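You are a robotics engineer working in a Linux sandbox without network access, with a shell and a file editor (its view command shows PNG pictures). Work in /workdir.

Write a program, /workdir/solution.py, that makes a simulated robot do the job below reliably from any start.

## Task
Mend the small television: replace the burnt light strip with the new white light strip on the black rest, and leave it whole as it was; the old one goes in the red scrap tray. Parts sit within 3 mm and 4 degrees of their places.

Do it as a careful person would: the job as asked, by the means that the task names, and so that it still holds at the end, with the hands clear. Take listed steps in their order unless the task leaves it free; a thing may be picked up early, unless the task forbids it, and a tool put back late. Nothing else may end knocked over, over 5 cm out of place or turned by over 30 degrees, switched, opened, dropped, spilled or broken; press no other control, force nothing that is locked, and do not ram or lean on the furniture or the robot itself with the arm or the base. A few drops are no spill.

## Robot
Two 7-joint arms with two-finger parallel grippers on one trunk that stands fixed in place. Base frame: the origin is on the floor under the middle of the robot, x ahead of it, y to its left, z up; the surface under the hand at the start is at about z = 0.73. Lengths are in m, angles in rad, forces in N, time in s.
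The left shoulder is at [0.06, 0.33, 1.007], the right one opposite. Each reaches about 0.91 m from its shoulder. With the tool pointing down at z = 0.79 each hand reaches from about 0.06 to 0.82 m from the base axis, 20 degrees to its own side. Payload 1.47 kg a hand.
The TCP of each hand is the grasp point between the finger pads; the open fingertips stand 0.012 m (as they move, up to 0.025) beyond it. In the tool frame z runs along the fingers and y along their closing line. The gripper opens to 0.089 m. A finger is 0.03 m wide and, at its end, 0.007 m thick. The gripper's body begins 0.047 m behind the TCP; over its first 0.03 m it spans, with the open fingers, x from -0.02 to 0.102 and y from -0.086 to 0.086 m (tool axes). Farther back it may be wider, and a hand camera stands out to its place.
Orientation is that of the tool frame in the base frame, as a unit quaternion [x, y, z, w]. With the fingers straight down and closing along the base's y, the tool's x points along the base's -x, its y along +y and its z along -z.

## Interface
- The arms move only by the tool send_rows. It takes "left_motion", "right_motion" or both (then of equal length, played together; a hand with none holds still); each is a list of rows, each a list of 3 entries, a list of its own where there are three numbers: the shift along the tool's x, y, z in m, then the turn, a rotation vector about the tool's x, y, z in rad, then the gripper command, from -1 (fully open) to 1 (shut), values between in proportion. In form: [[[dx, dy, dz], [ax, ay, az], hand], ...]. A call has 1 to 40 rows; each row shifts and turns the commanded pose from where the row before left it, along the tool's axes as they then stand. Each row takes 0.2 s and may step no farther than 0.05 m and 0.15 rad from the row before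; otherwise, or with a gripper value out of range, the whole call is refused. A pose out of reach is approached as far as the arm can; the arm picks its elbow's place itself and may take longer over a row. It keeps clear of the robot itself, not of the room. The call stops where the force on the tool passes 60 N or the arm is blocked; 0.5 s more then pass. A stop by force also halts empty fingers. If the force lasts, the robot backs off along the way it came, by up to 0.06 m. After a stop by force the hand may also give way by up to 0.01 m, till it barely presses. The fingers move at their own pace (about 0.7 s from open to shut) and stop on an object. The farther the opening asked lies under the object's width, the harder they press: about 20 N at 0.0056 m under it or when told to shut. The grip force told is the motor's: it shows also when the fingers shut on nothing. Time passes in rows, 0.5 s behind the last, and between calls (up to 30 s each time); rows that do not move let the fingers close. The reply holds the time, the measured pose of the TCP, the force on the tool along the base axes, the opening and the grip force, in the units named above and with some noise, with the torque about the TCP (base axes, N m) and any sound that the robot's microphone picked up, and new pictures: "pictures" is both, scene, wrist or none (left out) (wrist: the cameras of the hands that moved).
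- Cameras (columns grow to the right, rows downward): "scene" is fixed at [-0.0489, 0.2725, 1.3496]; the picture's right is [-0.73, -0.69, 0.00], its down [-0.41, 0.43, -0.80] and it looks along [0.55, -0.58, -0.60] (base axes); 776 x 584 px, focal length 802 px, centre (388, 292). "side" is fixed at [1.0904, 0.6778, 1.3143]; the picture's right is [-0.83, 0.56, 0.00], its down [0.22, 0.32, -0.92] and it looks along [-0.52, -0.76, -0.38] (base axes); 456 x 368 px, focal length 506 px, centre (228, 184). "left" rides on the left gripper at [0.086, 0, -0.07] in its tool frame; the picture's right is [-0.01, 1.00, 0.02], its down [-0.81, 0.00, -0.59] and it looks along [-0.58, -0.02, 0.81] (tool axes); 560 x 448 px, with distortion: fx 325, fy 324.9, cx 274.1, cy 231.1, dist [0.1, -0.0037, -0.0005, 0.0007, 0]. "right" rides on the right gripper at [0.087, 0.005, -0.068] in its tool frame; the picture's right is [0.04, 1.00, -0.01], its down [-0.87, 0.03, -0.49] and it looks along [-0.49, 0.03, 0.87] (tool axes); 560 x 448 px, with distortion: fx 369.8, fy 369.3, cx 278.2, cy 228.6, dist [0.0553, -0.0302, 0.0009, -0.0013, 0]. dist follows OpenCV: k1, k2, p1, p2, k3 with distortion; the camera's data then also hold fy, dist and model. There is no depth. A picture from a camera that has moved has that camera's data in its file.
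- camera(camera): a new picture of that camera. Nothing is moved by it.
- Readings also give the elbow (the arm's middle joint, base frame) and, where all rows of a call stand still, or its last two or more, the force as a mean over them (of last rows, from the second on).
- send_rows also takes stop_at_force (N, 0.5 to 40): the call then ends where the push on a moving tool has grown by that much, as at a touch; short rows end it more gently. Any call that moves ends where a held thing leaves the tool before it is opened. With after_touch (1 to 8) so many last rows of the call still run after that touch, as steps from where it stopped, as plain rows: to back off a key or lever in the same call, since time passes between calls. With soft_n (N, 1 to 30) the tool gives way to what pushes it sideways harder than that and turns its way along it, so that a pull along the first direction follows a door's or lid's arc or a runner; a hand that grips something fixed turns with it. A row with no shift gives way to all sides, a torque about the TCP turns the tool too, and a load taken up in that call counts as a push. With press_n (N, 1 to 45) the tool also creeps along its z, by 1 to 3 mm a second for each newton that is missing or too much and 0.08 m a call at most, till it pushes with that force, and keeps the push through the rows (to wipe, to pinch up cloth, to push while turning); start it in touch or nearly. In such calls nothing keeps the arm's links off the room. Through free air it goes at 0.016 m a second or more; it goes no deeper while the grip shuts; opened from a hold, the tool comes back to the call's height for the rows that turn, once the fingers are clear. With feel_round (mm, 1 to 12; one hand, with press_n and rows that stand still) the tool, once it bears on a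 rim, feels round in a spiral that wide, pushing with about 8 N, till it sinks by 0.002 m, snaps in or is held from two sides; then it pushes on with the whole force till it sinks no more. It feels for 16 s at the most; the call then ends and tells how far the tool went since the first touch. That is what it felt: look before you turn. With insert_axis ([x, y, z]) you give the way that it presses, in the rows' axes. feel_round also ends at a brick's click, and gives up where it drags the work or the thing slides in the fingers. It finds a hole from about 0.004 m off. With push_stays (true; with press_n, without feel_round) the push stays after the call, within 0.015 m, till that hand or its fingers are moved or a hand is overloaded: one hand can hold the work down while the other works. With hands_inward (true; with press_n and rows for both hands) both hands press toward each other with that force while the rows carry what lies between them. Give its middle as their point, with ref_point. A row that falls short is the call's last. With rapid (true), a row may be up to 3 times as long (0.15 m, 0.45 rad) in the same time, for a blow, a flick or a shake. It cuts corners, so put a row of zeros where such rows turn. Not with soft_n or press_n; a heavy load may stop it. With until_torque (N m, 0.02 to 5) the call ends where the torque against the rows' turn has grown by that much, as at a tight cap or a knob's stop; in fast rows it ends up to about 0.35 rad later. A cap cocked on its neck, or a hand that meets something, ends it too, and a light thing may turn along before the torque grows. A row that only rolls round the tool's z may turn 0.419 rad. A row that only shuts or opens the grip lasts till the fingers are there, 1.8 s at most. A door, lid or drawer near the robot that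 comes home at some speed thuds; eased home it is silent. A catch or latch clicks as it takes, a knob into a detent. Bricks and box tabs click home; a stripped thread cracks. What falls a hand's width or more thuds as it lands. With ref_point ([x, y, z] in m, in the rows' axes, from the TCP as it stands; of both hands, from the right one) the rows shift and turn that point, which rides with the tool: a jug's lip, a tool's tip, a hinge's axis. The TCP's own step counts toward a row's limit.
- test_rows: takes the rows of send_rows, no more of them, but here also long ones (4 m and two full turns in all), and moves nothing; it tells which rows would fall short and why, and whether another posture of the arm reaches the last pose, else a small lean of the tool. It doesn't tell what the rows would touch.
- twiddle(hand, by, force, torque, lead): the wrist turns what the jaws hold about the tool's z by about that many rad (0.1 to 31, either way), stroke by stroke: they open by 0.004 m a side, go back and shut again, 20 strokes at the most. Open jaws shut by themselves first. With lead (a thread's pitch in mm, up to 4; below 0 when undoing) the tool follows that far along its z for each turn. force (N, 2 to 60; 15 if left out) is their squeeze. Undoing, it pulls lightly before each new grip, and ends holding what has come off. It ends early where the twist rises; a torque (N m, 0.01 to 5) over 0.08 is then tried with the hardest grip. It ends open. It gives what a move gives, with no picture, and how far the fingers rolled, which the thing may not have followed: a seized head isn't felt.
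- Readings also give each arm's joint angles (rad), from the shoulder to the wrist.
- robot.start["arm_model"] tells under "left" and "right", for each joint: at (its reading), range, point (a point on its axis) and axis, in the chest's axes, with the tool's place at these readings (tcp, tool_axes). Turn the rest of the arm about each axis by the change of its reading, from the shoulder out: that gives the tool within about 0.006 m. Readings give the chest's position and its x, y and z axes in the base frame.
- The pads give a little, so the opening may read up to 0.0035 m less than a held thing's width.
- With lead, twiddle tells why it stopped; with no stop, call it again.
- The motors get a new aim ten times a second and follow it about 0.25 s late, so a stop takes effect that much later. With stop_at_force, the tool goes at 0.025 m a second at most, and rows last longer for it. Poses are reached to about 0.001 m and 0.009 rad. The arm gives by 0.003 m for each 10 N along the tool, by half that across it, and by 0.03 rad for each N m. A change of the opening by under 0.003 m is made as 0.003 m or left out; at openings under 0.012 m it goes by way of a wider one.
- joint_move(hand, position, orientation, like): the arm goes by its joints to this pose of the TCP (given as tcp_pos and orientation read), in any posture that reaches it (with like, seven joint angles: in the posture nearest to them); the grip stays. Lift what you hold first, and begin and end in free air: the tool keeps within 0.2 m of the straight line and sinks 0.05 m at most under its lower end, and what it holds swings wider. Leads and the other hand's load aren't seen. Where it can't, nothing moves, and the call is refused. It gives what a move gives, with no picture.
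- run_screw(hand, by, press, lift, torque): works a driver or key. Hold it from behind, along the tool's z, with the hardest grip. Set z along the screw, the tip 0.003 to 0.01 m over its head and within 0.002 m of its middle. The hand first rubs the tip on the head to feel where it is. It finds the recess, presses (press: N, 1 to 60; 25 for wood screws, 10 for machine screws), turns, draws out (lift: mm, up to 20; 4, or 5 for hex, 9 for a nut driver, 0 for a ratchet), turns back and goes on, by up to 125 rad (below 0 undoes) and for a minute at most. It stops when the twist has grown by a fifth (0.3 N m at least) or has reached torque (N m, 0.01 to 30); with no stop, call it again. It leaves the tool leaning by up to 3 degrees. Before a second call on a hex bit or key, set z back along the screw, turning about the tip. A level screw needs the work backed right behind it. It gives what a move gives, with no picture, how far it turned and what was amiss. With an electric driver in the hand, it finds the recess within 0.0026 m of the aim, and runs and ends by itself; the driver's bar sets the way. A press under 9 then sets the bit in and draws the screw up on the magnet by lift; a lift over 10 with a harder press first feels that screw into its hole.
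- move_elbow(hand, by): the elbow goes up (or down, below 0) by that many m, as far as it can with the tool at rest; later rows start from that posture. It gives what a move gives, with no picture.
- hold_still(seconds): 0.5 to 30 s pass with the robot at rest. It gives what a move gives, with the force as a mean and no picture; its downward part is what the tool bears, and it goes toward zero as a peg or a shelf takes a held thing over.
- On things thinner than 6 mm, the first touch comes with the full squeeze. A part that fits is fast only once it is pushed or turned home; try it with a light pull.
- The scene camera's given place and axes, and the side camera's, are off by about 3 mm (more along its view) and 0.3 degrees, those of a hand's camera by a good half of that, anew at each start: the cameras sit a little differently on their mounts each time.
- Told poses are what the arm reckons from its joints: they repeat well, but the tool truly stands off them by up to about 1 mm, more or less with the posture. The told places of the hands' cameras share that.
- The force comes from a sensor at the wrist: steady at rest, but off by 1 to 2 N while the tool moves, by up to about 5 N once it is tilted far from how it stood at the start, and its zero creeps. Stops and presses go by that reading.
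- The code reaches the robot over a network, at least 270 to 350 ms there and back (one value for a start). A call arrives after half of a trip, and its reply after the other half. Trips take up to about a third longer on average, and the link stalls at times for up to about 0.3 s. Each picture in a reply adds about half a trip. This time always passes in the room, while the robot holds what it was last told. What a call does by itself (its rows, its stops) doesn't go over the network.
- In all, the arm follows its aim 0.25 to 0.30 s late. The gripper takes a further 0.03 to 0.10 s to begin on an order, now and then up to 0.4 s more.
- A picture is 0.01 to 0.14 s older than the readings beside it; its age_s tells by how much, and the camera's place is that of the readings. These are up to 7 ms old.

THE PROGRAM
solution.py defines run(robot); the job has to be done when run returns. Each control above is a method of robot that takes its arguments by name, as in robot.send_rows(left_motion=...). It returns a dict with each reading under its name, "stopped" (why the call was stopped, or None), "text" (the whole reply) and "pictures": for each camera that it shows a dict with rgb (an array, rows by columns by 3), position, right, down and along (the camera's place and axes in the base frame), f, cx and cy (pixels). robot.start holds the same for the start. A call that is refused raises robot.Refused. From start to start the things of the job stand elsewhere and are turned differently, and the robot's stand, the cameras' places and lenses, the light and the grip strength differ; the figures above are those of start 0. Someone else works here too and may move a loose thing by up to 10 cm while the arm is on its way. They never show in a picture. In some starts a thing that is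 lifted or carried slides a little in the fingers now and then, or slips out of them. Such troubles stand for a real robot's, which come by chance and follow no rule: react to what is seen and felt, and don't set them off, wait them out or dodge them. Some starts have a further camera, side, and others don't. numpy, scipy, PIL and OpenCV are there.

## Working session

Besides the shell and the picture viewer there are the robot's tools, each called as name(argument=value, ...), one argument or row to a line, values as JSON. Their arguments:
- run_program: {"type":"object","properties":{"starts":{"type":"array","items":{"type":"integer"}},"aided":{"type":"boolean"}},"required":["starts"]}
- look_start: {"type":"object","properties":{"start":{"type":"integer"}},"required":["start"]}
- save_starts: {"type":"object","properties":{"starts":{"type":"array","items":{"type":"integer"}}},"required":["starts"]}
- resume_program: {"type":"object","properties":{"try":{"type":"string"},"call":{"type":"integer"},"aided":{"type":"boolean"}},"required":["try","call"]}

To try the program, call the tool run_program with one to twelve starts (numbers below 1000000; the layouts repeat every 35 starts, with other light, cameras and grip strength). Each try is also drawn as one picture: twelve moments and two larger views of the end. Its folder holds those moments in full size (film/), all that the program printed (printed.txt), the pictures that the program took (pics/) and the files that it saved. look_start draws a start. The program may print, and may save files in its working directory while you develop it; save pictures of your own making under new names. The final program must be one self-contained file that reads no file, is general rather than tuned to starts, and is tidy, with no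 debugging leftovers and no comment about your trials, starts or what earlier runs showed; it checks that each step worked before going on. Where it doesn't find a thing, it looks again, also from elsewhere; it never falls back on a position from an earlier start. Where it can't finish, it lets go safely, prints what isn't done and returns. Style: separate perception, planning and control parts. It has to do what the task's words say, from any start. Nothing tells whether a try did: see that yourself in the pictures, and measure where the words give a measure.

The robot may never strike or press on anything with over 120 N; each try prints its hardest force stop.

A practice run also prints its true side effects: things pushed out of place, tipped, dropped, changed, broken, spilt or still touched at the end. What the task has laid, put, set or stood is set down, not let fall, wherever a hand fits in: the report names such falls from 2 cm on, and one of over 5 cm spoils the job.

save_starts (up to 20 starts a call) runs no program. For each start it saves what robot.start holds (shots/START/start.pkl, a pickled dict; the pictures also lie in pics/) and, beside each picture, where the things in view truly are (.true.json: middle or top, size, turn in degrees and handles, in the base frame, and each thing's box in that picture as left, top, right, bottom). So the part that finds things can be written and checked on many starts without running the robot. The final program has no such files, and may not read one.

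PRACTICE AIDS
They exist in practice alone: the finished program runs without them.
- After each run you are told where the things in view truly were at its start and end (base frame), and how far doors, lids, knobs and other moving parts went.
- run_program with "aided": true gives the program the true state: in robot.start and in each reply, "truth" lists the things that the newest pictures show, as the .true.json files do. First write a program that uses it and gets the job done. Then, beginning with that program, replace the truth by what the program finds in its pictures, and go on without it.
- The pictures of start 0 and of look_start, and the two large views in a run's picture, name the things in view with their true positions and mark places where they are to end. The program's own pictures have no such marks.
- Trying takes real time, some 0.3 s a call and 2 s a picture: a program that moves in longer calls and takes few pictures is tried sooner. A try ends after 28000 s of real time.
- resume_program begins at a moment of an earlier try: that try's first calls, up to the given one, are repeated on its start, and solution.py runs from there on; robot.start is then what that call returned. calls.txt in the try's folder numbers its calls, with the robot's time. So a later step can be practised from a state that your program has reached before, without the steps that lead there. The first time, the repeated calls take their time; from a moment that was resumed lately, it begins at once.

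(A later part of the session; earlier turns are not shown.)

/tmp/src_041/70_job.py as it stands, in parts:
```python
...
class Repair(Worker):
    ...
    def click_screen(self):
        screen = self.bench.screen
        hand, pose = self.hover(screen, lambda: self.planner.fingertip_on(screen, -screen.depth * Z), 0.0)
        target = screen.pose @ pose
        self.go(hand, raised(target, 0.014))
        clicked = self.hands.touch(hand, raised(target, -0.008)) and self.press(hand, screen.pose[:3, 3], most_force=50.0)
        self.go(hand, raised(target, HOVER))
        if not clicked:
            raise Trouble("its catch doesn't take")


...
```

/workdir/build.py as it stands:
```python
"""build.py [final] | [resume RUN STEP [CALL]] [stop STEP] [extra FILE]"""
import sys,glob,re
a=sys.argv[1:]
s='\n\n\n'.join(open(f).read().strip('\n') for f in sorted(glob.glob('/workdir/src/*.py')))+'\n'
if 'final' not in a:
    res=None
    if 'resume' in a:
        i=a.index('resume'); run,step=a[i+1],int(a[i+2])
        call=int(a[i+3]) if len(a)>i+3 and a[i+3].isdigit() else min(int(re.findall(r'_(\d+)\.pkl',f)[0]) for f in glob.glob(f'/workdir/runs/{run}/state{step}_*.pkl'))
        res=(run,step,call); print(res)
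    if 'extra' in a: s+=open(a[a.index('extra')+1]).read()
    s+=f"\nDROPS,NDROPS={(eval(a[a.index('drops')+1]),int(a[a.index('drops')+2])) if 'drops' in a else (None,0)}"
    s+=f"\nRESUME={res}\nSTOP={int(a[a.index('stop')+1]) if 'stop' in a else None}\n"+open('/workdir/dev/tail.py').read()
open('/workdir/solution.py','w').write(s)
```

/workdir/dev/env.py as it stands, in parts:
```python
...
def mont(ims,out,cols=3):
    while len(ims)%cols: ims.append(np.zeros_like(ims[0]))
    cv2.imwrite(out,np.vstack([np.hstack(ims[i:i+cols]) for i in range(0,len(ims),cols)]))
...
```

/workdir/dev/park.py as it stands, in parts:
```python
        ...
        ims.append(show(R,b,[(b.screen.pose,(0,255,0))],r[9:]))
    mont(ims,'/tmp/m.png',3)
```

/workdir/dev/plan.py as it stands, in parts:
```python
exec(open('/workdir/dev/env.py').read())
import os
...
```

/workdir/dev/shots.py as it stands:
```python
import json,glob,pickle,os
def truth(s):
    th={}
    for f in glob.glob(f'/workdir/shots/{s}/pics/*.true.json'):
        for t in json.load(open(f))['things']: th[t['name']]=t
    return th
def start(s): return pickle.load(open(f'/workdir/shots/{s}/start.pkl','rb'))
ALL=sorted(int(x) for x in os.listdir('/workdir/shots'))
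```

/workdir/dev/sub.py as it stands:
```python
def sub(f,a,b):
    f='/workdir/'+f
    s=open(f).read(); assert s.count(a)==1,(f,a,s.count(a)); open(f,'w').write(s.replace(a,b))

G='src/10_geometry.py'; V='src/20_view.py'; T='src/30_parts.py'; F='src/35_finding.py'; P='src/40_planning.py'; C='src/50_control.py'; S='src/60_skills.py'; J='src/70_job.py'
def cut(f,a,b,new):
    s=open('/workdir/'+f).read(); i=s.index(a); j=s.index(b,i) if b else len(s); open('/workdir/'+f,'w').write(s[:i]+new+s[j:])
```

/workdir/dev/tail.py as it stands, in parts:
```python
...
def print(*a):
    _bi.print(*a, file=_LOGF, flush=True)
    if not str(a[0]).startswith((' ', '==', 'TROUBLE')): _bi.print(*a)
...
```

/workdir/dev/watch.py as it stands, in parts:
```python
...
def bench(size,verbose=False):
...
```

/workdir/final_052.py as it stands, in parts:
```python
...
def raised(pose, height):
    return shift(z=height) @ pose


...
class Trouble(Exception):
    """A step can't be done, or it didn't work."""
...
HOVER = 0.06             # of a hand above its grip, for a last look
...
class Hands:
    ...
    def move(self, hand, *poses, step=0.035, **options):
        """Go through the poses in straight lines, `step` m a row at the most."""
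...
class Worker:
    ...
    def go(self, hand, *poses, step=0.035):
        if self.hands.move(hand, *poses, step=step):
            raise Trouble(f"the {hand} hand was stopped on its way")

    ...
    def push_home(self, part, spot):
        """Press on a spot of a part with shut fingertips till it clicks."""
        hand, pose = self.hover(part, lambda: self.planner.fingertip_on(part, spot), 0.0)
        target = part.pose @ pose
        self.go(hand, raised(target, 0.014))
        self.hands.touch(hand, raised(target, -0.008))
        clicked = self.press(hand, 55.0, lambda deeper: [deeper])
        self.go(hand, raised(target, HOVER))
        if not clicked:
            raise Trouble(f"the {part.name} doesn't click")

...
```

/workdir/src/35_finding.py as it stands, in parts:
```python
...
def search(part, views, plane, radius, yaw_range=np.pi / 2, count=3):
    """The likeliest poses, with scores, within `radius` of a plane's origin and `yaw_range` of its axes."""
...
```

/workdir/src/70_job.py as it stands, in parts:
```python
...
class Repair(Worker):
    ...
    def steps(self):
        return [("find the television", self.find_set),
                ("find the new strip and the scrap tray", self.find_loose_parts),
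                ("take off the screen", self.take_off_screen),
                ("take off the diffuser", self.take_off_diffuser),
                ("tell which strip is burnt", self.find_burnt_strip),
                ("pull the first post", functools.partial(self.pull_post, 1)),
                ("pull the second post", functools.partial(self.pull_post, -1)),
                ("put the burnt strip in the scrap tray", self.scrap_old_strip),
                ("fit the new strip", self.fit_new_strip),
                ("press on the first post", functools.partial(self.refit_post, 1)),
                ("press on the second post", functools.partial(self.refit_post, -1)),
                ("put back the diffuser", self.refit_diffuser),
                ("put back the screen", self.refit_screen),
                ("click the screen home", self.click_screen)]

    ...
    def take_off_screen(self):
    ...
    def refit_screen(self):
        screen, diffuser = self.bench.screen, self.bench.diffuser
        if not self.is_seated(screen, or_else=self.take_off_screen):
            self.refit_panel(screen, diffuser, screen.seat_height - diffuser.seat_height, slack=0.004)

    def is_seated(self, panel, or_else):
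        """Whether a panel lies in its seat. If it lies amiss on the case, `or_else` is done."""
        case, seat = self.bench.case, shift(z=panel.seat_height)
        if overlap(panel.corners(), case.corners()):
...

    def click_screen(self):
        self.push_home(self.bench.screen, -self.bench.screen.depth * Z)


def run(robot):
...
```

run_program(
  starts=[724,725,726,727,728,729,730,731,732,733,734,752],
)

```text
start 724: the program ran to its end; ended at 832 s after 415 calls; force stops 0; side effects: none; picture: runs/052_start724/film.png
truly, at the start (base frame, m): small television case middle [0.695, 0.184, 0.744], turned -57.0 degrees; white light strip middle [0.518, 0.103, 0.739], turned 142.0 degrees; silver-framed screen middle [0.695, 0.184, 0.771], turned -57.0 degrees; scrap top [0.695, -0.105, 0.73], turned -64.0 degrees; red scrap tray middle [0.695, -0.105, 0.737], turned -64.0 degrees; black rest middle [0.529, 0.118, 0.732], turned -49.0 degrees
truly, at the end (base frame, m): small television case middle [0.701, 0.189, 0.744], turned -58.0 degrees; white light strip middle [0.671, 0.169, 0.742], turned 121.0 degrees; silver-framed screen middle [0.701, 0.189, 0.771], turned -58.0 degrees; burnt light strip middle [0.694, -0.104, 0.734], turned -64.0 degrees; scrap top [0.696, -0.105, 0.73], turned -64.0 degrees
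Couldn't find the television: it can't be measured from here.
Couldn't put back the screen: something lies where the screen is to go.

start 725: the program ran to its end; ended at 524 s after 269 calls; force stops 0; side effects: none; picture: runs/052_start725/film.png
truly, at the start (base frame, m): small television case middle [0.555, 0.124, 0.752], turned -79.0 degrees; white light strip middle [0.4, 0.194, 0.748], turned -92.0 degrees; silver-framed screen middle [0.555, 0.124, 0.781], turned -79.0 degrees; scrap top [0.405, -0.216, 0.736], turned -85.0 degrees; red scrap tray middle [0.405, -0.216, 0.743], turned -85.0 degrees; black rest middle [0.4, 0.194, 0.737], turned -92.0 degrees; backlight leaflet middle [0.779, 0.108, 0.858], turned -84.0 degrees; red valve middle [0.618, 0.58, 0.768], turned -131.0 degrees; tall glass valve middle [0.742, 0.606, 0.785], turned -95.0 degrees
truly, at the end (base frame, m): small television case middle [0.556, 0.123, 0.752], turned -79.0 degrees; white light strip middle [0.517, 0.117, 0.749], turned -80.0 degrees; silver-framed screen middle [0.556, 0.123, 0.781], turned -79.0 degrees; burnt light strip middle [0.406, -0.214, 0.741], turned -85.0 degrees; scrap top [0.405, -0.216, 0.736], turned -85.0 degrees; red scrap tray middle [0.405, -0.216, 0.743], turned -85.0 degrees; black rest middle [0.4, 0.194, 0.737], turned -92.0 degrees
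Couldn't put back the screen: the screen was stopped on its way.
Couldn't put back the screen: the screen isn't between the fingers.

start 726: the program ran to its end; ended at 475 s after 231 calls; force stops 0; side effects: none; picture: runs/052_start726/film.png
truly, at the start (base frame, m): small television case middle [0.67, 0.106, 0.751], turned -77.0 degrees; white light strip middle [0.496, 0.153, 0.75], turned -56.0 degrees; silver-framed screen middle [0.67, 0.106, 0.778], turned -77.0 degrees; scrap top [0.598, -0.199, 0.737], turned -68.0 degrees; red scrap tray middle [0.598, -0.199, 0.744], turned -68.0 degrees; black rest middle [0.496, 0.153, 0.739], turned -56.0 degrees
truly, at the end (base frame, m): small television case middle [0.674, 0.108, 0.751], turned -77.0 degrees; white light strip middle [0.64, 0.1, 0.749], turned -77.0 degrees; silver-framed screen middle [0.674, 0.108, 0.778], turned -77.0 degrees; burnt light strip middle [0.599, -0.199, 0.742], turned -68.0 degrees; scrap top [0.598, -0.199, 0.737], turned -68.0 degrees; red scrap tray middle [0.598, -0.199, 0.744], turned -68.0 degrees; black rest middle [0.496, 0.153, 0.739], turned -56.0 degrees

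start 727: the program ran to its end; ended at 449 s after 236 calls; force stops 0; side effects: none; picture: runs/052_start727/film.png
truly, at the start (base frame, m): small television case middle [0.682, 0.142, 0.752], turned -78.0 degrees; white light strip middle [0.53, 0.17, 0.749], turned -79.0 degrees; silver-framed screen middle [0.682, 0.142, 0.779], turned -78.0 degrees; scrap top [0.59, -0.103, 0.737], turned -77.0 degrees; red scrap tray middle [0.59, -0.103, 0.744], turned -77.0 degrees; black rest middle [0.517, 0.187, 0.739], turned -69.0 degrees; red valve middle [0.726, 0.638, 0.775], turned -100.0 degrees
truly, at the end (base frame, m): small television case middle [0.686, 0.14, 0.752], turned -78.0 degrees; white light strip middle [0.723, 0.147, 0.75], turned -78.0 degrees; silver-framed screen middle [0.686, 0.14, 0.779], turned -78.0 degrees; burnt light strip middle [0.59, -0.103, 0.742], turned -77.0 degrees; scrap top [0.59, -0.103, 0.737], turned -77.0 degrees; black rest middle [0.517, 0.187, 0.739], turned -69.0 degrees; red scrap tray middle [0.59, -0.103, 0.744], turned -77.0 degrees

start 728: the program ran to its end; ended at 515 s after 258 calls; force stops 0; side effects: none; picture: runs/052_start728/film.png
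truly, at the start (base frame, m): small television case middle [0.459, 0.036, 0.751], turned -78.0 degrees; white light strip middle [0.308, 0.153, 0.75], turned 98.0 degrees; silver-framed screen middle [0.459, 0.036, 0.777], turned -78.0 degrees; scrap top [0.266, -0.237, 0.737], turned -95.0 degrees; black rest middle [0.303, 0.129, 0.739], turned -97.0 degrees; red scrap tray middle [0.266, -0.237, 0.743], turned -95.0 degrees; backlight leaflet middle [0.726, 0.073, 0.859], turned -99.0 degrees
truly, at the end (base frame, m): small television case middle [0.462, 0.026, 0.751], turned -77.0 degrees; white light strip middle [0.496, 0.034, 0.749], turned 103.0 degrees; silver-framed screen middle [0.462, 0.026, 0.777], turned -77.0 degrees; burnt light strip middle [0.264, -0.235, 0.741], turned -95.0 degrees; scrap top [0.266, -0.237, 0.737], turned -95.0 degrees; red scrap tray middle [0.266, -0.237, 0.743], turned -95.0 degrees; black rest middle [0.303, 0.129, 0.739], turned -97.0 degrees
Couldn't find the television: it can't be measured from here.

start 729: the program ran to its end; ended at 488 s after 250 calls; force stops 0; side effects: none; picture: runs/052_start729/film.png
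truly, at the start (base frame, m): small television case middle [0.631, 0.009, 0.742], turned -86.0 degrees; white light strip middle [0.451, 0.133, 0.74], turned -53.0 degrees; silver-framed screen middle [0.631, 0.009, 0.768], turned -86.0 degrees; scrap top [0.498, -0.156, 0.728], turned -73.0 degrees; black rest middle [0.451, 0.133, 0.73], turned -53.0 degrees; red scrap tray middle [0.498, -0.156, 0.734], turned -73.0 degrees; backlight leaflet middle [0.834, 0.161, 0.85], turned -81.0 degrees
truly, at the end (base frame, m): small television case middle [0.633, 0.01, 0.742], turned -86.0 degrees; white light strip middle [0.597, 0.007, 0.74], turned -86.0 degrees; silver-framed screen middle [0.633, 0.01, 0.768], turned -86.0 degrees; burnt light strip middle [0.498, -0.154, 0.732], turned -73.0 degrees; scrap top [0.498, -0.156, 0.728], turned -73.0 degrees; red scrap tray middle [0.498, -0.156, 0.734], turned -73.0 degrees; black rest middle [0.451, 0.133, 0.73], turned -53.0 degrees
Couldn't put back the screen: the screen doesn't show where it should be.

start 730: the program ran to its end; ended at 522 s after 241 calls; force stops 0; side effects: none; picture: runs/052_start730/film.png
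truly, at the start (base frame, m): small television case middle [0.736, -0.178, 0.754], turned -108.0 degrees; white light strip middle [0.583, -0.002, 0.752], turned -122.0 degrees; silver-framed screen middle [0.736, -0.178, 0.782], turned -108.0 degrees; scrap top [0.545, -0.309, 0.739], turned -88.0 degrees; red scrap tray middle [0.545, -0.309, 0.746], turned -88.0 degrees; black rest middle [0.583, -0.002, 0.741], turned -122.0 degrees
truly, at the end (base frame, m): small television case middle [0.733, -0.183, 0.754], turned -108.0 degrees; white light strip middle [0.696, -0.171, 0.752], turned -108.0 degrees; silver-framed screen middle [0.733, -0.183, 0.782], turned -108.0 degrees; burnt light strip middle [0.545, -0.308, 0.744], turned -88.0 degrees; scrap top [0.545, -0.309, 0.739], turned -88.0 degrees; red scrap tray middle [0.545, -0.309, 0.746], turned -88.0 degrees

start 731: the program ran to its end; ended at 478 s after 247 calls; force stops 0; side effects: none; picture: runs/052_start731/film.png
truly, at the start (base frame, m): small television case middle [0.569, 0.086, 0.748], turned -80.0 degrees; white light strip middle [0.394, 0.115, 0.744], turned 93.0 degrees; silver-framed screen middle [0.569, 0.086, 0.773], turned -80.0 degrees; scrap top [0.447, -0.169, 0.734], turned -83.0 degrees; red scrap tray middle [0.447, -0.169, 0.74], turned -83.0 degrees; black rest middle [0.401, 0.094, 0.736], turned -62.0 degrees; backlight leaflet middle [0.801, 0.12, 0.855], turned -71.0 degrees
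truly, at the end (base frame, m): small television case middle [0.57, 0.085, 0.748], turned -79.0 degrees; white light strip middle [0.536, 0.078, 0.746], turned 101.0 degrees; silver-framed screen middle [0.57, 0.085, 0.773], turned -79.0 degrees; burnt light strip middle [0.447, -0.168, 0.738], turned -82.0 degrees; scrap top [0.447, -0.168, 0.734], turned -83.0 degrees; red scrap tray middle [0.447, -0.168, 0.74], turned -83.0 degrees

start 732: the program ran to its end; ended at 719 s after 340 calls; force stops 0; side effects: none; picture: runs/052_start732/film.png
truly, at the start (base frame, m): small television case middle [0.6, -0.442, 0.757], turned -131.0 degrees; white light strip middle [0.546, -0.132, 0.755], turned 63.0 degrees; silver-framed screen middle [0.6, -0.442, 0.784], turned -131.0 degrees; scrap top [0.323, -0.48, 0.742], turned -123.0 degrees; red scrap tray middle [0.323, -0.48, 0.749], turned -123.0 degrees; black rest middle [0.552, -0.145, 0.744], turned -111.0 degrees
truly, at the end (base frame, m): small television case middle [0.612, -0.455, 0.757], turned -134.0 degrees; white light strip middle [0.587, -0.43, 0.754], turned 48.0 degrees; silver-framed screen middle [0.612, -0.455, 0.784], turned -134.0 degrees; burnt light strip middle [0.323, -0.481, 0.746], turned -123.0 degrees; scrap top [0.323, -0.48, 0.742], turned -123.0 degrees; red scrap tray middle [0.323, -0.48, 0.749], turned -123.0 degrees; black rest middle [0.552, -0.145, 0.744], turned -111.0 degrees
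Couldn't take off the screen: its catch doesn't let go.
Couldn't take off the screen: its catch doesn't let go.
Couldn't put back the screen: the screen doesn't show where it should be.

start 733: the program ran to its end; ended at 471 s after 229 calls; force stops 0; side effects: none; picture: runs/052_start733/film.png
truly, at the start (base frame, m): small television case middle [0.533, -0.004, 0.746], turned -95.0 degrees; white light strip middle [0.367, 0.015, 0.743], turned -116.0 degrees; silver-framed screen middle [0.533, -0.004, 0.774], turned -95.0 degrees; scrap top [0.363, -0.286, 0.731], turned -85.0 degrees; red scrap tray middle [0.363, -0.286, 0.738], turned -85.0 degrees; black rest middle [0.367, 0.015, 0.733], turned -116.0 degrees; backlight leaflet middle [0.763, 0.038, 0.853], turned -99.0 degrees
truly, at the end (base frame, m): small television case middle [0.534, -0.003, 0.746], turned -94.0 degrees; white light strip middle [0.574, -0.005, 0.744], turned -94.0 degrees; silver-framed screen middle [0.534, -0.003, 0.774], turned -94.0 degrees; burnt light strip middle [0.363, -0.283, 0.736], turned -85.0 degrees; scrap top [0.364, -0.285, 0.731], turned -85.0 degrees; red scrap tray middle [0.364, -0.285, 0.738], turned -85.0 degrees; black rest middle [0.368, 0.015, 0.733], turned -116.0 degrees

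start 734: the program ran to its end; ended at 712 s after 310 calls; force stops 0; side effects: none; picture: runs/052_start734/film.png
truly, at the start (base frame, m): small television case middle [0.63, 0.034, 0.741], turned -77.0 degrees; white light strip middle [0.451, 0.074, 0.738], turned 101.0 degrees; silver-framed screen middle [0.63, 0.034, 0.77], turned -77.0 degrees; scrap top [0.545, -0.265, 0.725], turned -79.0 degrees; red scrap tray middle [0.545, -0.265, 0.732], turned -79.0 degrees; black rest middle [0.449, 0.063, 0.727], turned -73.0 degrees
truly, at the end (base frame, m): small television case middle [0.629, 0.035, 0.741], turned -77.0 degrees; white light strip middle [0.668, 0.043, 0.738], turned -77.0 degrees; white light strip middle [0.451, 0.074, 0.738], turned 101.0 degrees; white diffuser panel middle [0.565, 0.324, 0.76], turned -3.0 degrees; silver-framed screen middle [0.565, 0.327, 0.736], turned -3.0 degrees; blue support post middle [0.658, 0.089, 0.745], turned -77.0 degrees; blue support post middle [0.678, -0.002, 0.745], turned -77.0 degrees; blue support post middle [0.613, 0.116, 0.745], turned -77.0 degrees; burnt light strip middle [0.565, 0.005, 0.738], turned -77.0 degrees; scrap top [0.545, -0.265, 0.725], turned -79.0 degrees; red scrap tray middle [0.545, -0.265, 0.732], turned -79.0 degrees
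Couldn't take off the screen: the screen isn't between the fingers.
Couldn't put the burnt strip in the scrap tray: the burnt strip isn't between the fingers.
Couldn't put the burnt strip in the scrap tray: the burnt strip is nowhere to be seen.
Couldn't put the burnt strip in the scrap tray: the burnt strip is nowhere to be seen.
Couldn't put the burnt strip in the scrap tray: the burnt strip is nowhere to be seen.
Couldn't put the burnt strip in the scrap tray: the burnt strip is nowhere to be seen.
Couldn't put the burnt strip in the scrap tray: the burnt strip is nowhere to be seen.
Couldn't put the burnt strip in the scrap tray: the burnt strip is nowhere to be seen.
Couldn't put the burnt strip in the scrap tray: the burnt strip is nowhere to be seen.
Not done: put the burnt strip in the scrap tray; fit the new strip; press on the first post; press on the second post; put back the diffuser; put back the screen; click the screen home

start 752: the program ran to its end; ended at 475 s after 241 calls; force stops 0; side effects: none; picture: runs/052_start752/film.png
truly, at the start (base frame, m): small television case middle [0.692, -0.104, 0.758], turned -98.0 degrees; white light strip middle [0.522, 0.042, 0.753], turned 71.0 degrees; silver-framed screen middle [0.692, -0.104, 0.785], turned -98.0 degrees; scrap top [0.477, -0.319, 0.743], turned -98.0 degrees; black rest middle [0.533, 0.019, 0.745], turned -98.0 degrees; red scrap tray middle [0.477, -0.319, 0.75], turned -98.0 degrees
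truly, at the end (base frame, m): small television case middle [0.697, -0.102, 0.758], turned -98.0 degrees; white light strip middle [0.734, -0.108, 0.755], turned 82.0 degrees; white diffuser panel middle [0.697, -0.103, 0.78], turned -98.0 degrees; silver-framed screen middle [0.697, -0.102, 0.785], turned -98.0 degrees; burnt light strip middle [0.477, -0.32, 0.747], turned -98.0 degrees; scrap top [0.477, -0.319, 0.743], turned -98.0 degrees; red scrap tray middle [0.477, -0.319, 0.75], turned -98.0 degrees
```

View /workdir/runs/052_start734/film.png

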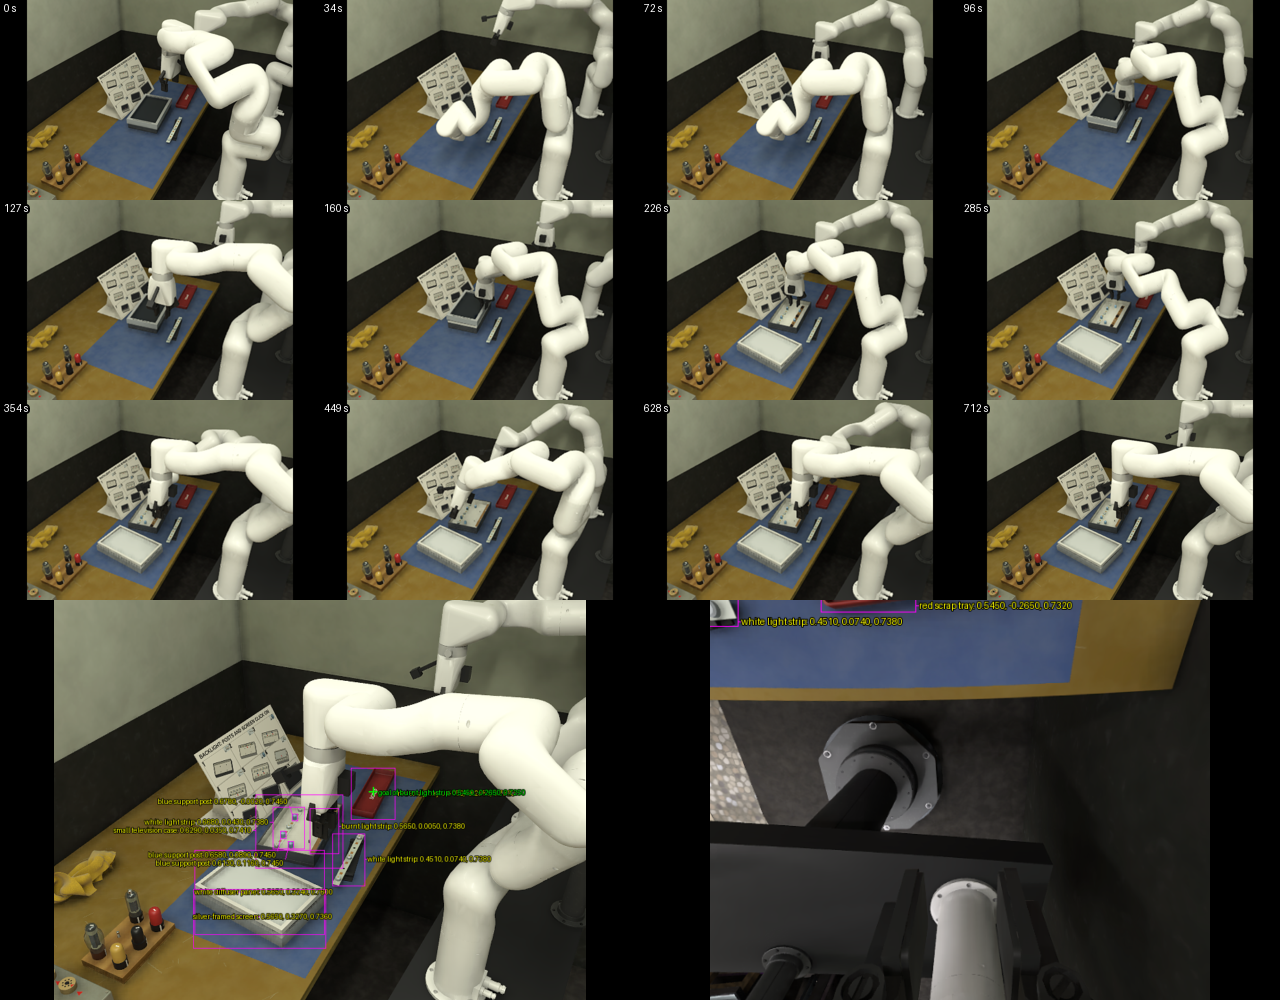

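```bash
cd /workdir && ls runs/052_start734/pics | grep -v json | tr '\n' ' '; grep -n camera runs/052_start734/calls.txt | awk '{printf "%s@%s ", $1,$2}'
```

```text
000_left.png 000_right.png 000_scene.png 000_side.png 003_right.png 005_right.png 006_scene.png 014_right.png 039_left.png 062_left.png 065_left.png 071_left.png 096_left.png 099_left.png 104_left.png 116_left.png 118_right.png 124_left.png 137_left.png 138_left.png 140_left.png 153_left.png 154_left.png 156_right.png 164_right.png 174_right.png 176_right.png 182_right.png 186_right.png 190_right.png 199_right.png 201_right.png 204_right.png 206_right.png 208_left.png 210_right.png 212_left.png 217_right.png 221_right.png 223_right.png 226_right.png 228_right.png 230_right.png 232_left.png 234_right.png 237_left.png 241_right.png 245_right.png 247_right.png 250_right.png 252_right.png 254_right.png 256_left.png 258_right.png 260_left.png 265_right.png 269_right.png 271_right.png 273_right.png 276_right.png 278_right.png 280_left.png 282_right.png 284_left.png 288_right.png 293_right.png 295_right.png 297_right.png 299_right.png 301_right.png 304_left.png 306_right.png 308_left.png 312_right.png 316_right.png 318_right.png 321_right.png 323_right.png 325_right.png 327_left.png 329_right.png 331_left.png 336_right.png 340_right.png 342_right.png 344_right.png 346_right.png 348_right.png 350_left.png 353_right.png 355_left.png 2:2@9.9 4:4@12.6 5:5@13.8 11:11@38.1 29:29@77.7 47:47@113.2 49:49@118.9 53:53@135.8 73:73@179.2 76:76@184.9 80:80@193.3 90:90@215.7 92:92@219.4 97:97@227.5 108:108@254.9 109:109@255.4 111:111@257.9 122:122@285.3 123:123@286.0 125:125@290.0 132:132@302.3 141:141@319.5 143:143@324.4 148:148@336.5 152:152@343.3 156:156@349.0 164:164@365.1 166:166@372.5 168:168@379.0 170:170@383.9 172:172@388.7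 174:174@393.1 176:176@397.3 180:180@407.3 184:184@413.9 186:186@417.1 188:188@424.5 190:190@431.1 192:192@435.6 194:194@440.2 196:196@444.6 198:198@449.4 202:202@459.7 206:206@465.4 208:208@469.4 210:210@476.8 212:212@483.4 214:214@487.9 216:216@492.3 218:218@497.3 220:220@501.4 224:224@511.2 228:228@517.7 230:230@520.9 232:232@528.0 234:234@534.2 236:236@538.7 238:238@543.1 240:240@547.5 242:242@552.1 246:246@562.1 250:250@568.8 252:252@571.9 254:254@579.1 256:256@585.5 258:258@589.9 260:260@594.4 262:262@598.9 264:264@603.6 268:268@612.6 272:272@617.7 274:274@620.8 276:276@627.9 278:278@634.3 280:280@638.9 282:282@644.3 284:284@648.8 286:286@653.7 290:290@663.9 294:294@670.5 296:296@673.7 298:298@681.1 300:300@687.6 302:302@692.4 304:304@697.2 306:306@701.9 308:308@706.4 
```

```bash
cd /workdir && cat > /tmp/a.py <<'E'
exec(open('/workdir/dev/env.py').read())
ims=[]
for n in '156_right 164_right 174_right 176_right 182_right 186_right 190_right 199_right 201_right 204_right 206_right 208_left'.split():
    im=cv2.resize(cv2.imread('/workdir/runs/052_start734/pics/%s.png'%n),None,fx=0.8,fy=0.8); cv2.putText(im,n,(5,20),0,0.6,(0,255,0),2); ims.append(im)
mont(ims,'/tmp/m.png',4)
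E
python /tmp/a.py; sed -n 120,182p runs/052_start734/calls.txt | tr '\n' ';'
```

```text
120 283.4 s send_rows;121 284.9 s send_rows;122 285.3 s camera;123 286.0 s camera;124 289.5 s send_rows;125 290.0 s camera;126 291.9 s send_rows;127 294.8 s joint_move;128 296.0 s send_rows;129 297.5 s send_rows;130 300.4 s joint_move;131 301.9 s send_rows;132 302.3 s camera;133 303.9 s send_rows;134 307.3 s send_rows;135 309.5 s send_rows;136 311.5 s send_rows;137 313.2 s send_rows;138 314.8 s send_rows;139 316.4 s send_rows;140 319.2 s joint_move;141 319.5 s camera;142 324.1 s send_rows;143 324.4 s camera;144 329.9 s send_rows;145 331.0 s send_rows;146 333.2 s joint_move;147 336.1 s send_rows;148 336.5 s camera;149 338.3 s send_rows;150 340.9 s joint_move;151 342.9 s send_rows;152 343.3 s camera;153 345.2 s send_rows;154 347.4 s joint_move;155 348.7 s send_rows;156 349.0 s camera;157 350.7 s send_rows;158 354.2 s send_rows;159 356.0 s send_rows;160 358.3 s send_rows;161 360.1 s send_rows;162 361.6 s send_rows;163 364.7 s send_rows;164 365.1 s camera;165 372.1 s joint_move;166 372.5 s camera;167 378.7 s joint_move;168 379.0 s camera;169 383.4 s joint_move;170 383.9 s camera;171 388.3 s joint_move;172 388.7 s camera;173 392.8 s send_rows;174 393.1 s camera;175 396.9 s joint_move;176 397.3 s camera;177 401.0 s send_rows;178 404.0 s joint_move;179 406.8 s send_rows;180 407.3 s camera;181 409.0 s send_rows;182 411.6 s joint_move;
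```

View /tmp/m.png

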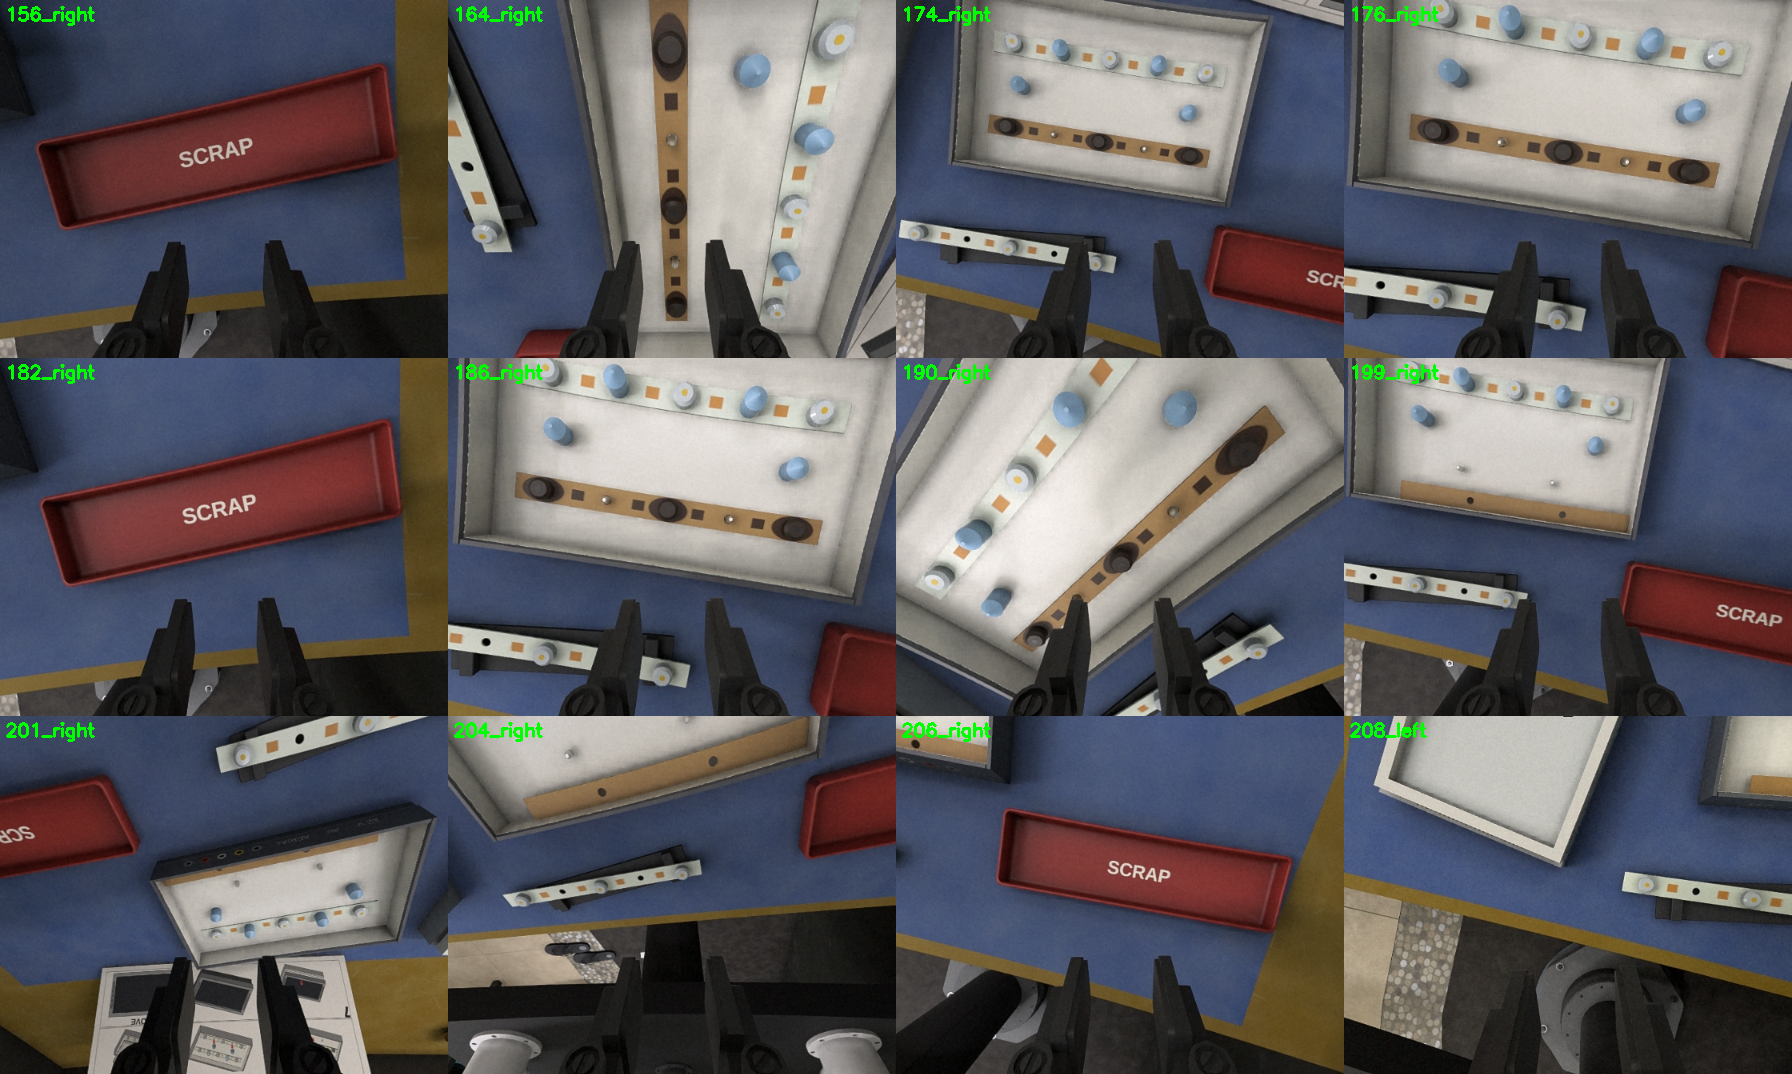

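```bash
cd /workdir && cat > /tmp/a.py <<'E'
import glob,re,collections
slips=collections.Counter(); n=0
for f in sorted(glob.glob('/workdir/runs/04[0-9]_*/log.txt')+glob.glob('/workdir/runs/03[5-9]_*/log.txt')):
    t=open(f).read()
    if '== step 0' in t and 'DROPS' not in t:
        n+=1
        for m in re.findall(r"TROUBLE (.*) -> the .* isn't between",t): slips[m]+=1
    for blk in re.findall(r'== step 12.*?(?=== step|END)',t,re.S):
        d=re.findall(r'saw diffuser.*ERR \[\s*(\S+)\s+(\S+)\s+(\S+?)\s*\]',blk)
        out=[];last=None
        for l in blk.split('\n'):
            m=re.search(r'saw screen.*ERR \[\s*(\S+)\s+(\S+)\s+(\S+?)\s*\]',l)
            if m: last=[float(x) for x in m.groups()]
            m=re.search(r'short screen (\S+)',l)
            if m and d and last: out.append('%s(%.1f)'%(m[1],float(m[1])-last[2]+float(d[-1][2])))
        if out: print(f.split('/')[-2][:3]+'_'+f.split('/')[-2][9:],' '.join(out),end=' | ' if len(out)==1 else '\n')
print('\n',n,slips)
E
python /tmp/a.py
```

```text
037_10 0.5(1.2) | 037_13 0.6(1.1) | 037_14 -3.4(2.9) | 037_16 0.8(1.2) | 037_17 -0.2(1.0) | 037_5 1.1(1.3) | 037_6 1.3(1.7) | 037_8 2.5(1.7) | 037_9 0.6(0.6) | 039_11 0.9(1.9) | 039_12 1.4(2.2) | 039_18 1.3(1.7) | 039_19 1.6(1.5) | 039_20 0.5(2.2) | 039_21 1.2(1.5) | 039_22 2.3(1.8) | 039_23 1.5(2.4) | 039_24 1.6(2.3) | 039_25 1.0(1.4) | 039_26 1.2(1.4) | 040_15 2.4(3.1) | 040_18 -0.1(0.8) | 040_25 1.0(2.0) | 040_27 1.2(1.9) | 040_28 0.7(0.9) | 040_30 0.8(0.8) | 040_32 1.0(1.7) | 040_33 1.0(1.5) | 040_34 1.1(2.0) | 040_4321 0.8(0.4) | 041_29 1.4(2.0) | 041_37 0.8(1.0) | 041_38 0.9(0.8) | 041_39 -1.1(2.9) -0.3(3.1)
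041_39 3.4(2.7) | 041_41 1.9(2.0) 0.5(0.9)
041_42 1.6(0.9) | 041_45 -0.6(1.8) 1.4(2.5)
042_48 1.1(1.9) | 042_51 -0.0(-1.6) | 042_54 1.3(0.8) | 046_51 1.0(0.6) | 046_52 1.2(1.7) | 046_55 -0.4(0.1) | 046_57 1.0(1.2) | 046_58 2.5(3.0) | 046_60 0.8(2.2) | 046_61 2.6(2.6) | 046_62 -0.2(3.2) | 046_62 -0.6(2.0) | 046_66 0.9(1.3) | 046_68 1.0(0.9) | 046_69 0.6(1.2) | 048_64 1.2(2.3) | 048_76 1.3(1.4) | 048_77 1.0(0.5) | 048_78 0.1(1.5) | 048_81 6.2(7.5) 17.7(18.8) 0.9(1.9)
048_86 1.4(2.0) | 048_87 2.1(2.6) | 048_88 0.8(1.4) | 048_89 -1.9(-2.0) | 048_89 0.8(0.3) | 048_90 0.9(0.8) | 048_91 1.0(1.4) | 049_110 1.7(0.9) | 049_111 1.3(1.3) | 049_145 1.4(1.2) | 049_146 4.2(2.2) 8.1(4.2) 8.8(5.1) 10.2(5.8) 16.1(11.0) 11.0(5.3) 15.7(10.5) 15.8(9.5) 11.6(5.3) 15.8(9.5) 10.5(4.2) 6.9(0.6)
049_146 1.5(1.1) | 049_62 0.3(1.2) | 049_75 0.3(1.0) | 049_76 1.0(1.9) | 049_89 21.8(18.1) 23.3(19.5) 3.3(1.1)

 72 Counter({'fit the new strip': 5, 'put back the diffuser': 3, 'take off the screen': 3, 'put back the screen': 3, 'press on the second post': 1})
```

```bash
cd /workdir && cat > /tmp/e.py <<'E'
exec(open('/workdir/dev/sub.py').read())
sub(S,'''        """Press on a spot of a part with shut fingertips till it clicks."""''','''        """Press on a spot of a part with shut fingertips; whether it clicked."""''')
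sub(S,'''        self.go(hand, raised(target, HOVER))
        if not clicked:
            raise Trouble(f"the {part.name} doesn't click")
''','''        self.hands.move(hand, raised(target, HOVER))
        return clicked
''')
sub(J,'''                ("put back the screen", self.refit_screen),
                ("click the screen home", self.click_screen)]''','''                ("put back the screen", self.refit_screen)]''')
sub(J,'''screen.seat_height - diffuser.seat_height, slack=0.004)
''','''screen.seat_height - diffuser.seat_height, slack=0.004)
        if not self.push_home(screen, -screen.depth * Z):
            self.take_off_screen()
            raise Trouble("it doesn't click")
''')
sub(J,'''
    def click_screen(self):
        self.push_home(self.bench.screen, -self.bench.screen.depth * Z)
''','')
E
python /tmp/e.py; cat > /tmp/x.py <<'E'

_push = Worker.push_home
_first = [True]
def _push2(s, part, spot):
    if _first:
        _first.pop(); print('FORCED no click'); return False
    return _push(s, part, spot)
Worker.push_home = _push2
E
python build.py extra /tmp/x.py; tail -62 src/70_job.py | head -22
```

```text
            self.refit_panel(diffuser, self.bench.case, diffuser.seat_height, slack=0.003)

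    def refit_screen(self):
        screen, diffuser = self.bench.screen, self.bench.diffuser
        if not self.is_seated(screen, or_else=self.take_off_screen):
            self.refit_panel(screen, diffuser, screen.seat_height - diffuser.seat_height, slack=0.004)
        if not self.push_home(screen, -screen.depth * Z):
            self.take_off_screen()
            raise Trouble("it doesn't click")

    def is_seated(self, panel, or_else):
        """Whether a panel lies in its seat. If it lies amiss on the case, `or_else` is done."""
        case, seat = self.bench.case, shift(z=panel.seat_height)
        if overlap(panel.corners(), case.corners()):
            self.inspect(panel)
            if lies_at(panel, case.pose @ seat):
                self.bench.put_in_set(panel, seat)
                return True
            or_else()
        return False

    def refit_panel(self, panel, base, height, slack):
```

run_program(
  starts=[724,725,710,732,734,717],
  aided=true,
)

```text
start 724: the program ran to its end; ended at 959 s after 468 calls; force stops 0; side effects: none; picture: runs/053_start724/film.png
truly, at the start (base frame, m): small television case middle [0.695, 0.184, 0.744], turned -57.0 degrees; white light strip middle [0.518, 0.103, 0.739], turned 142.0 degrees; silver-framed screen middle [0.695, 0.184, 0.771], turned -57.0 degrees; scrap top [0.695, -0.105, 0.73], turned -64.0 degrees; red scrap tray middle [0.695, -0.105, 0.737], turned -64.0 degrees; black rest middle [0.529, 0.118, 0.732], turned -49.0 degrees
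truly, at the end (base frame, m): small television case middle [0.699, 0.187, 0.744], turned -58.0 degrees; white light strip middle [0.667, 0.166, 0.742], turned 122.0 degrees; silver-framed screen middle [0.699, 0.187, 0.771], turned -58.0 degrees; burnt light strip middle [0.695, -0.104, 0.734], turned -63.0 degrees; scrap top [0.696, -0.105, 0.73], turned -64.0 degrees
Couldn't find the television: it can't be measured from here.
Couldn't put back the screen: the screen was stopped on its way.
Couldn't put back the screen: the screen doesn't lie in its seat.
FORCED no click
Couldn't put back the screen: it doesn't click.
Couldn't put back the screen: the screen was stopped on its way.
Couldn't put back the screen: the screen doesn't show where it should be.
END call 468 t958 cpu 49

start 725: the program ran to its end; ended at 531 s after 270 calls; force stops 0; side effects: none; picture: runs/053_start725/film.png
truly, at the start (base frame, m): small television case middle [0.555, 0.124, 0.752], turned -79.0 degrees; white light strip middle [0.4, 0.194, 0.748], turned -92.0 degrees; silver-framed screen middle [0.555, 0.124, 0.781], turned -79.0 degrees; scrap top [0.405, -0.216, 0.736], turned -85.0 degrees; red scrap tray middle [0.405, -0.216, 0.743], turned -85.0 degrees; black rest middle [0.4, 0.194, 0.737], turned -92.0 degrees; backlight leaflet middle [0.779, 0.108, 0.858], turned -84.0 degrees; red valve middle [0.618, 0.58, 0.768], turned -131.0 degrees; tall glass valve middle [0.742, 0.606, 0.785], turned -95.0 degrees
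truly, at the end (base frame, m): small television case middle [0.555, 0.124, 0.752], turned -79.0 degrees; white light strip middle [0.516, 0.116, 0.749], turned -80.0 degrees; silver-framed screen middle [0.555, 0.124, 0.781], turned -79.0 degrees; burnt light strip middle [0.407, -0.215, 0.741], turned -85.0 degrees; scrap top [0.405, -0.216, 0.736], turned -85.0 degrees; red scrap tray middle [0.405, -0.216, 0.743], turned -85.0 degrees; black rest middle [0.4, 0.194, 0.737], turned -92.0 degrees
FORCED no click
Couldn't put back the screen: it doesn't click.
END call 270 t530 cpu 40

start 710: the program ran to its end; ended at 879 s after 496 calls; force stops 0; side effects: none; picture: runs/053_start710/film.png
truly, at the start (base frame, m): small television case middle [0.658, -0.046, 0.742], turned -93.0 degrees; white light strip middle [0.463, 0.118, 0.739], turned 95.0 degrees; silver-framed screen middle [0.658, -0.046, 0.77], turned -93.0 degrees; scrap top [0.478, -0.214, 0.726], turned -85.0 degrees; red scrap tray middle [0.478, -0.214, 0.733], turned -85.0 degrees; black rest middle [0.466, 0.134, 0.728], turned -93.0 degrees
truly, at the end (base frame, m): small television case middle [0.661, -0.044, 0.742], turned -92.0 degrees; white light strip middle [0.701, -0.045, 0.739], turned 88.0 degrees; silver-framed screen middle [0.661, -0.044, 0.77], turned -92.0 degrees; scrap top [0.478, -0.214, 0.726], turned -85.0 degrees; red scrap tray middle [0.478, -0.214, 0.733], turned -85.0 degrees; black rest middle [0.466, 0.134, 0.728], turned -93.0 degrees
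Couldn't put back the screen: the screen doesn't go into its seat.
Couldn't put back the screen: the screen was stopped on its way.
Couldn't put back the screen: something lies where the screen is to go.
FORCED no click
Couldn't put back the screen: it doesn't click.
END call 496 t879 cpu 48

start 732: the program ran to its end; ended at 1557 s after 688 calls; force stops 0; side effects: none; picture: runs/053_start732/film.png
truly, at the start (base frame, m): small television case middle [0.6, -0.442, 0.757], turned -131.0 degrees; white light strip middle [0.546, -0.132, 0.755], turned 63.0 degrees; silver-framed screen middle [0.6, -0.442, 0.784], turned -131.0 degrees; scrap top [0.323, -0.48, 0.742], turned -123.0 degrees; red scrap tray middle [0.323, -0.48, 0.749], turned -123.0 degrees; black rest middle [0.552, -0.145, 0.744], turned -111.0 degrees
truly, at the end (base frame, m): small television case middle [0.749, -0.161, 0.757], turned -144.0 degrees; white light strip middle [0.726, -0.131, 0.754], turned 36.0 degrees; white diffuser panel middle [0.75, -0.161, 0.779], turned -144.0 degrees; silver-framed screen middle [0.761, -0.176, 0.791], turned -144.0 degrees; burnt light strip middle [0.324, -0.481, 0.746], turned -124.0 degrees; scrap top [0.323, -0.48, 0.742], turned -123.0 degrees; red scrap tray middle [0.323, -0.48, 0.749], turned -123.0 degrees; black rest middle [0.552, -0.145, 0.744], turned -111.0 degrees
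Couldn't take off the screen: its catch doesn't let go.
Couldn't take off the screen: its catch doesn't let go.
Couldn't take off the screen: its catch doesn't let go.
Couldn't take off the screen: its catch doesn't let go.
Couldn't take off the screen: its catch doesn't let go.
Couldn't fit the new strip: the new strip isn't between the fingers.
Couldn't put back the diffuser: the diffuser doesn't show where it should be.
Couldn't put back the diffuser: the diffuser doesn't show where it should be.
Couldn't put back the diffuser: the diffuser doesn't show where it should be.
Couldn't put back the screen: the screen doesn't show where it should be.
Couldn't put back the screen: the screen doesn't show where it should be.
Couldn't put back the screen: the screen was stopped on its way.
Couldn't put back the screen: the diffuser is nowhere to be seen.
Couldn't put back the screen: the diffuser is nowhere to be seen.
Couldn't put back the screen: the diffuser is nowhere to be seen.
Couldn't put back the screen: the diffuser is nowhere to be seen.
Couldn't put back the screen: the diffuser is nowhere to be seen.
Not done: put back the screen
END call 688 t1557 cpu 182

start 734: the program ran to its end; ended at 571 s after 247 calls; force stops 0; side effects: none; picture: runs/053_start734/film.png
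truly, at the start (base frame, m): small television case middle [0.63, 0.034, 0.741], turned -77.0 degrees; white light strip middle [0.451, 0.074, 0.738], turned 101.0 degrees; silver-framed screen middle [0.63, 0.034, 0.77], turned -77.0 degrees; scrap top [0.545, -0.265, 0.725], turned -79.0 degrees; red scrap tray middle [0.545, -0.265, 0.732], turned -79.0 degrees; black rest middle [0.449, 0.063, 0.727], turned -73.0 degrees
truly, at the end (base frame, m): small television case middle [0.625, 0.036, 0.741], turned -77.0 degrees; white light strip middle [0.664, 0.045, 0.738], turned -77.0 degrees; white light strip middle [0.587, 0.027, 0.738], turned 103.0 degrees; white diffuser panel middle [0.563, 0.325, 0.76], turned -3.0 degrees; silver-framed screen middle [0.564, 0.325, 0.736], turned -3.0 degrees; blue support post middle [0.653, 0.091, 0.745], turned -77.0 degrees; blue support post middle [0.674, -0.001, 0.745], turned -77.0 degrees; blue support post middle [0.625, 0.105, 0.741], turned -120.0 degrees; blue support post middle [0.645, -0.045, 0.743], turned -77.0 degrees; burnt light strip middle [0.545, -0.265, 0.73], turned -79.0 degrees; scrap top [0.546, -0.265, 0.725], turned -79.0 degrees; red scrap tray middle [0.546, -0.265, 0.732], turned -79.0 degrees
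Couldn't press on the first post: the post doesn't click.
Couldn't press on the first post: the post doesn't click.
Couldn't press on the first post: no hand can stand the post up again.
Couldn't press on the first post: no hand can stand the post up again.
Couldn't press on the first post: no hand can stand the post up again.
Couldn't press on the first post: no hand can stand the post up again.
Couldn't press on the first post: no hand can stand the post up again.
Couldn't press on the first post: no hand can stand the post up again.
Not done: press on the first post; press on the second post; put back the diffuser; put back the screen
END call 247 t571 cpu 70

start 717: the program ran to its end; ended at 592 s after 291 calls; force stops 0; side effects: none; picture: runs/053_start717/film.png
truly, at the start (base frame, m): small television case middle [0.692, -0.104, 0.758], turned -98.0 degrees; white light strip middle [0.522, 0.042, 0.753], turned 71.0 degrees; silver-framed screen middle [0.692, -0.104, 0.785], turned -98.0 degrees; scrap top [0.477, -0.319, 0.743], turned -98.0 degrees; black rest middle [0.533, 0.019, 0.745], turned -98.0 degrees; red scrap tray middle [0.477, -0.319, 0.75], turned -98.0 degrees
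truly, at the end (base frame, m): small television case middle [0.694, -0.103, 0.758], turned -98.0 degrees; white light strip middle [0.732, -0.109, 0.755], turned 81.0 degrees; silver-framed screen middle [0.694, -0.103, 0.785], turned -98.0 degrees; burnt light strip middle [0.477, -0.317, 0.747], turned -98.0 degrees; scrap top [0.477, -0.319, 0.743], turned -98.0 degrees; red scrap tray middle [0.477, -0.319, 0.75], turned -98.0 degrees
FORCED no click
Couldn't put back the screen: it doesn't click.
END call 291 t592 cpu 34
```

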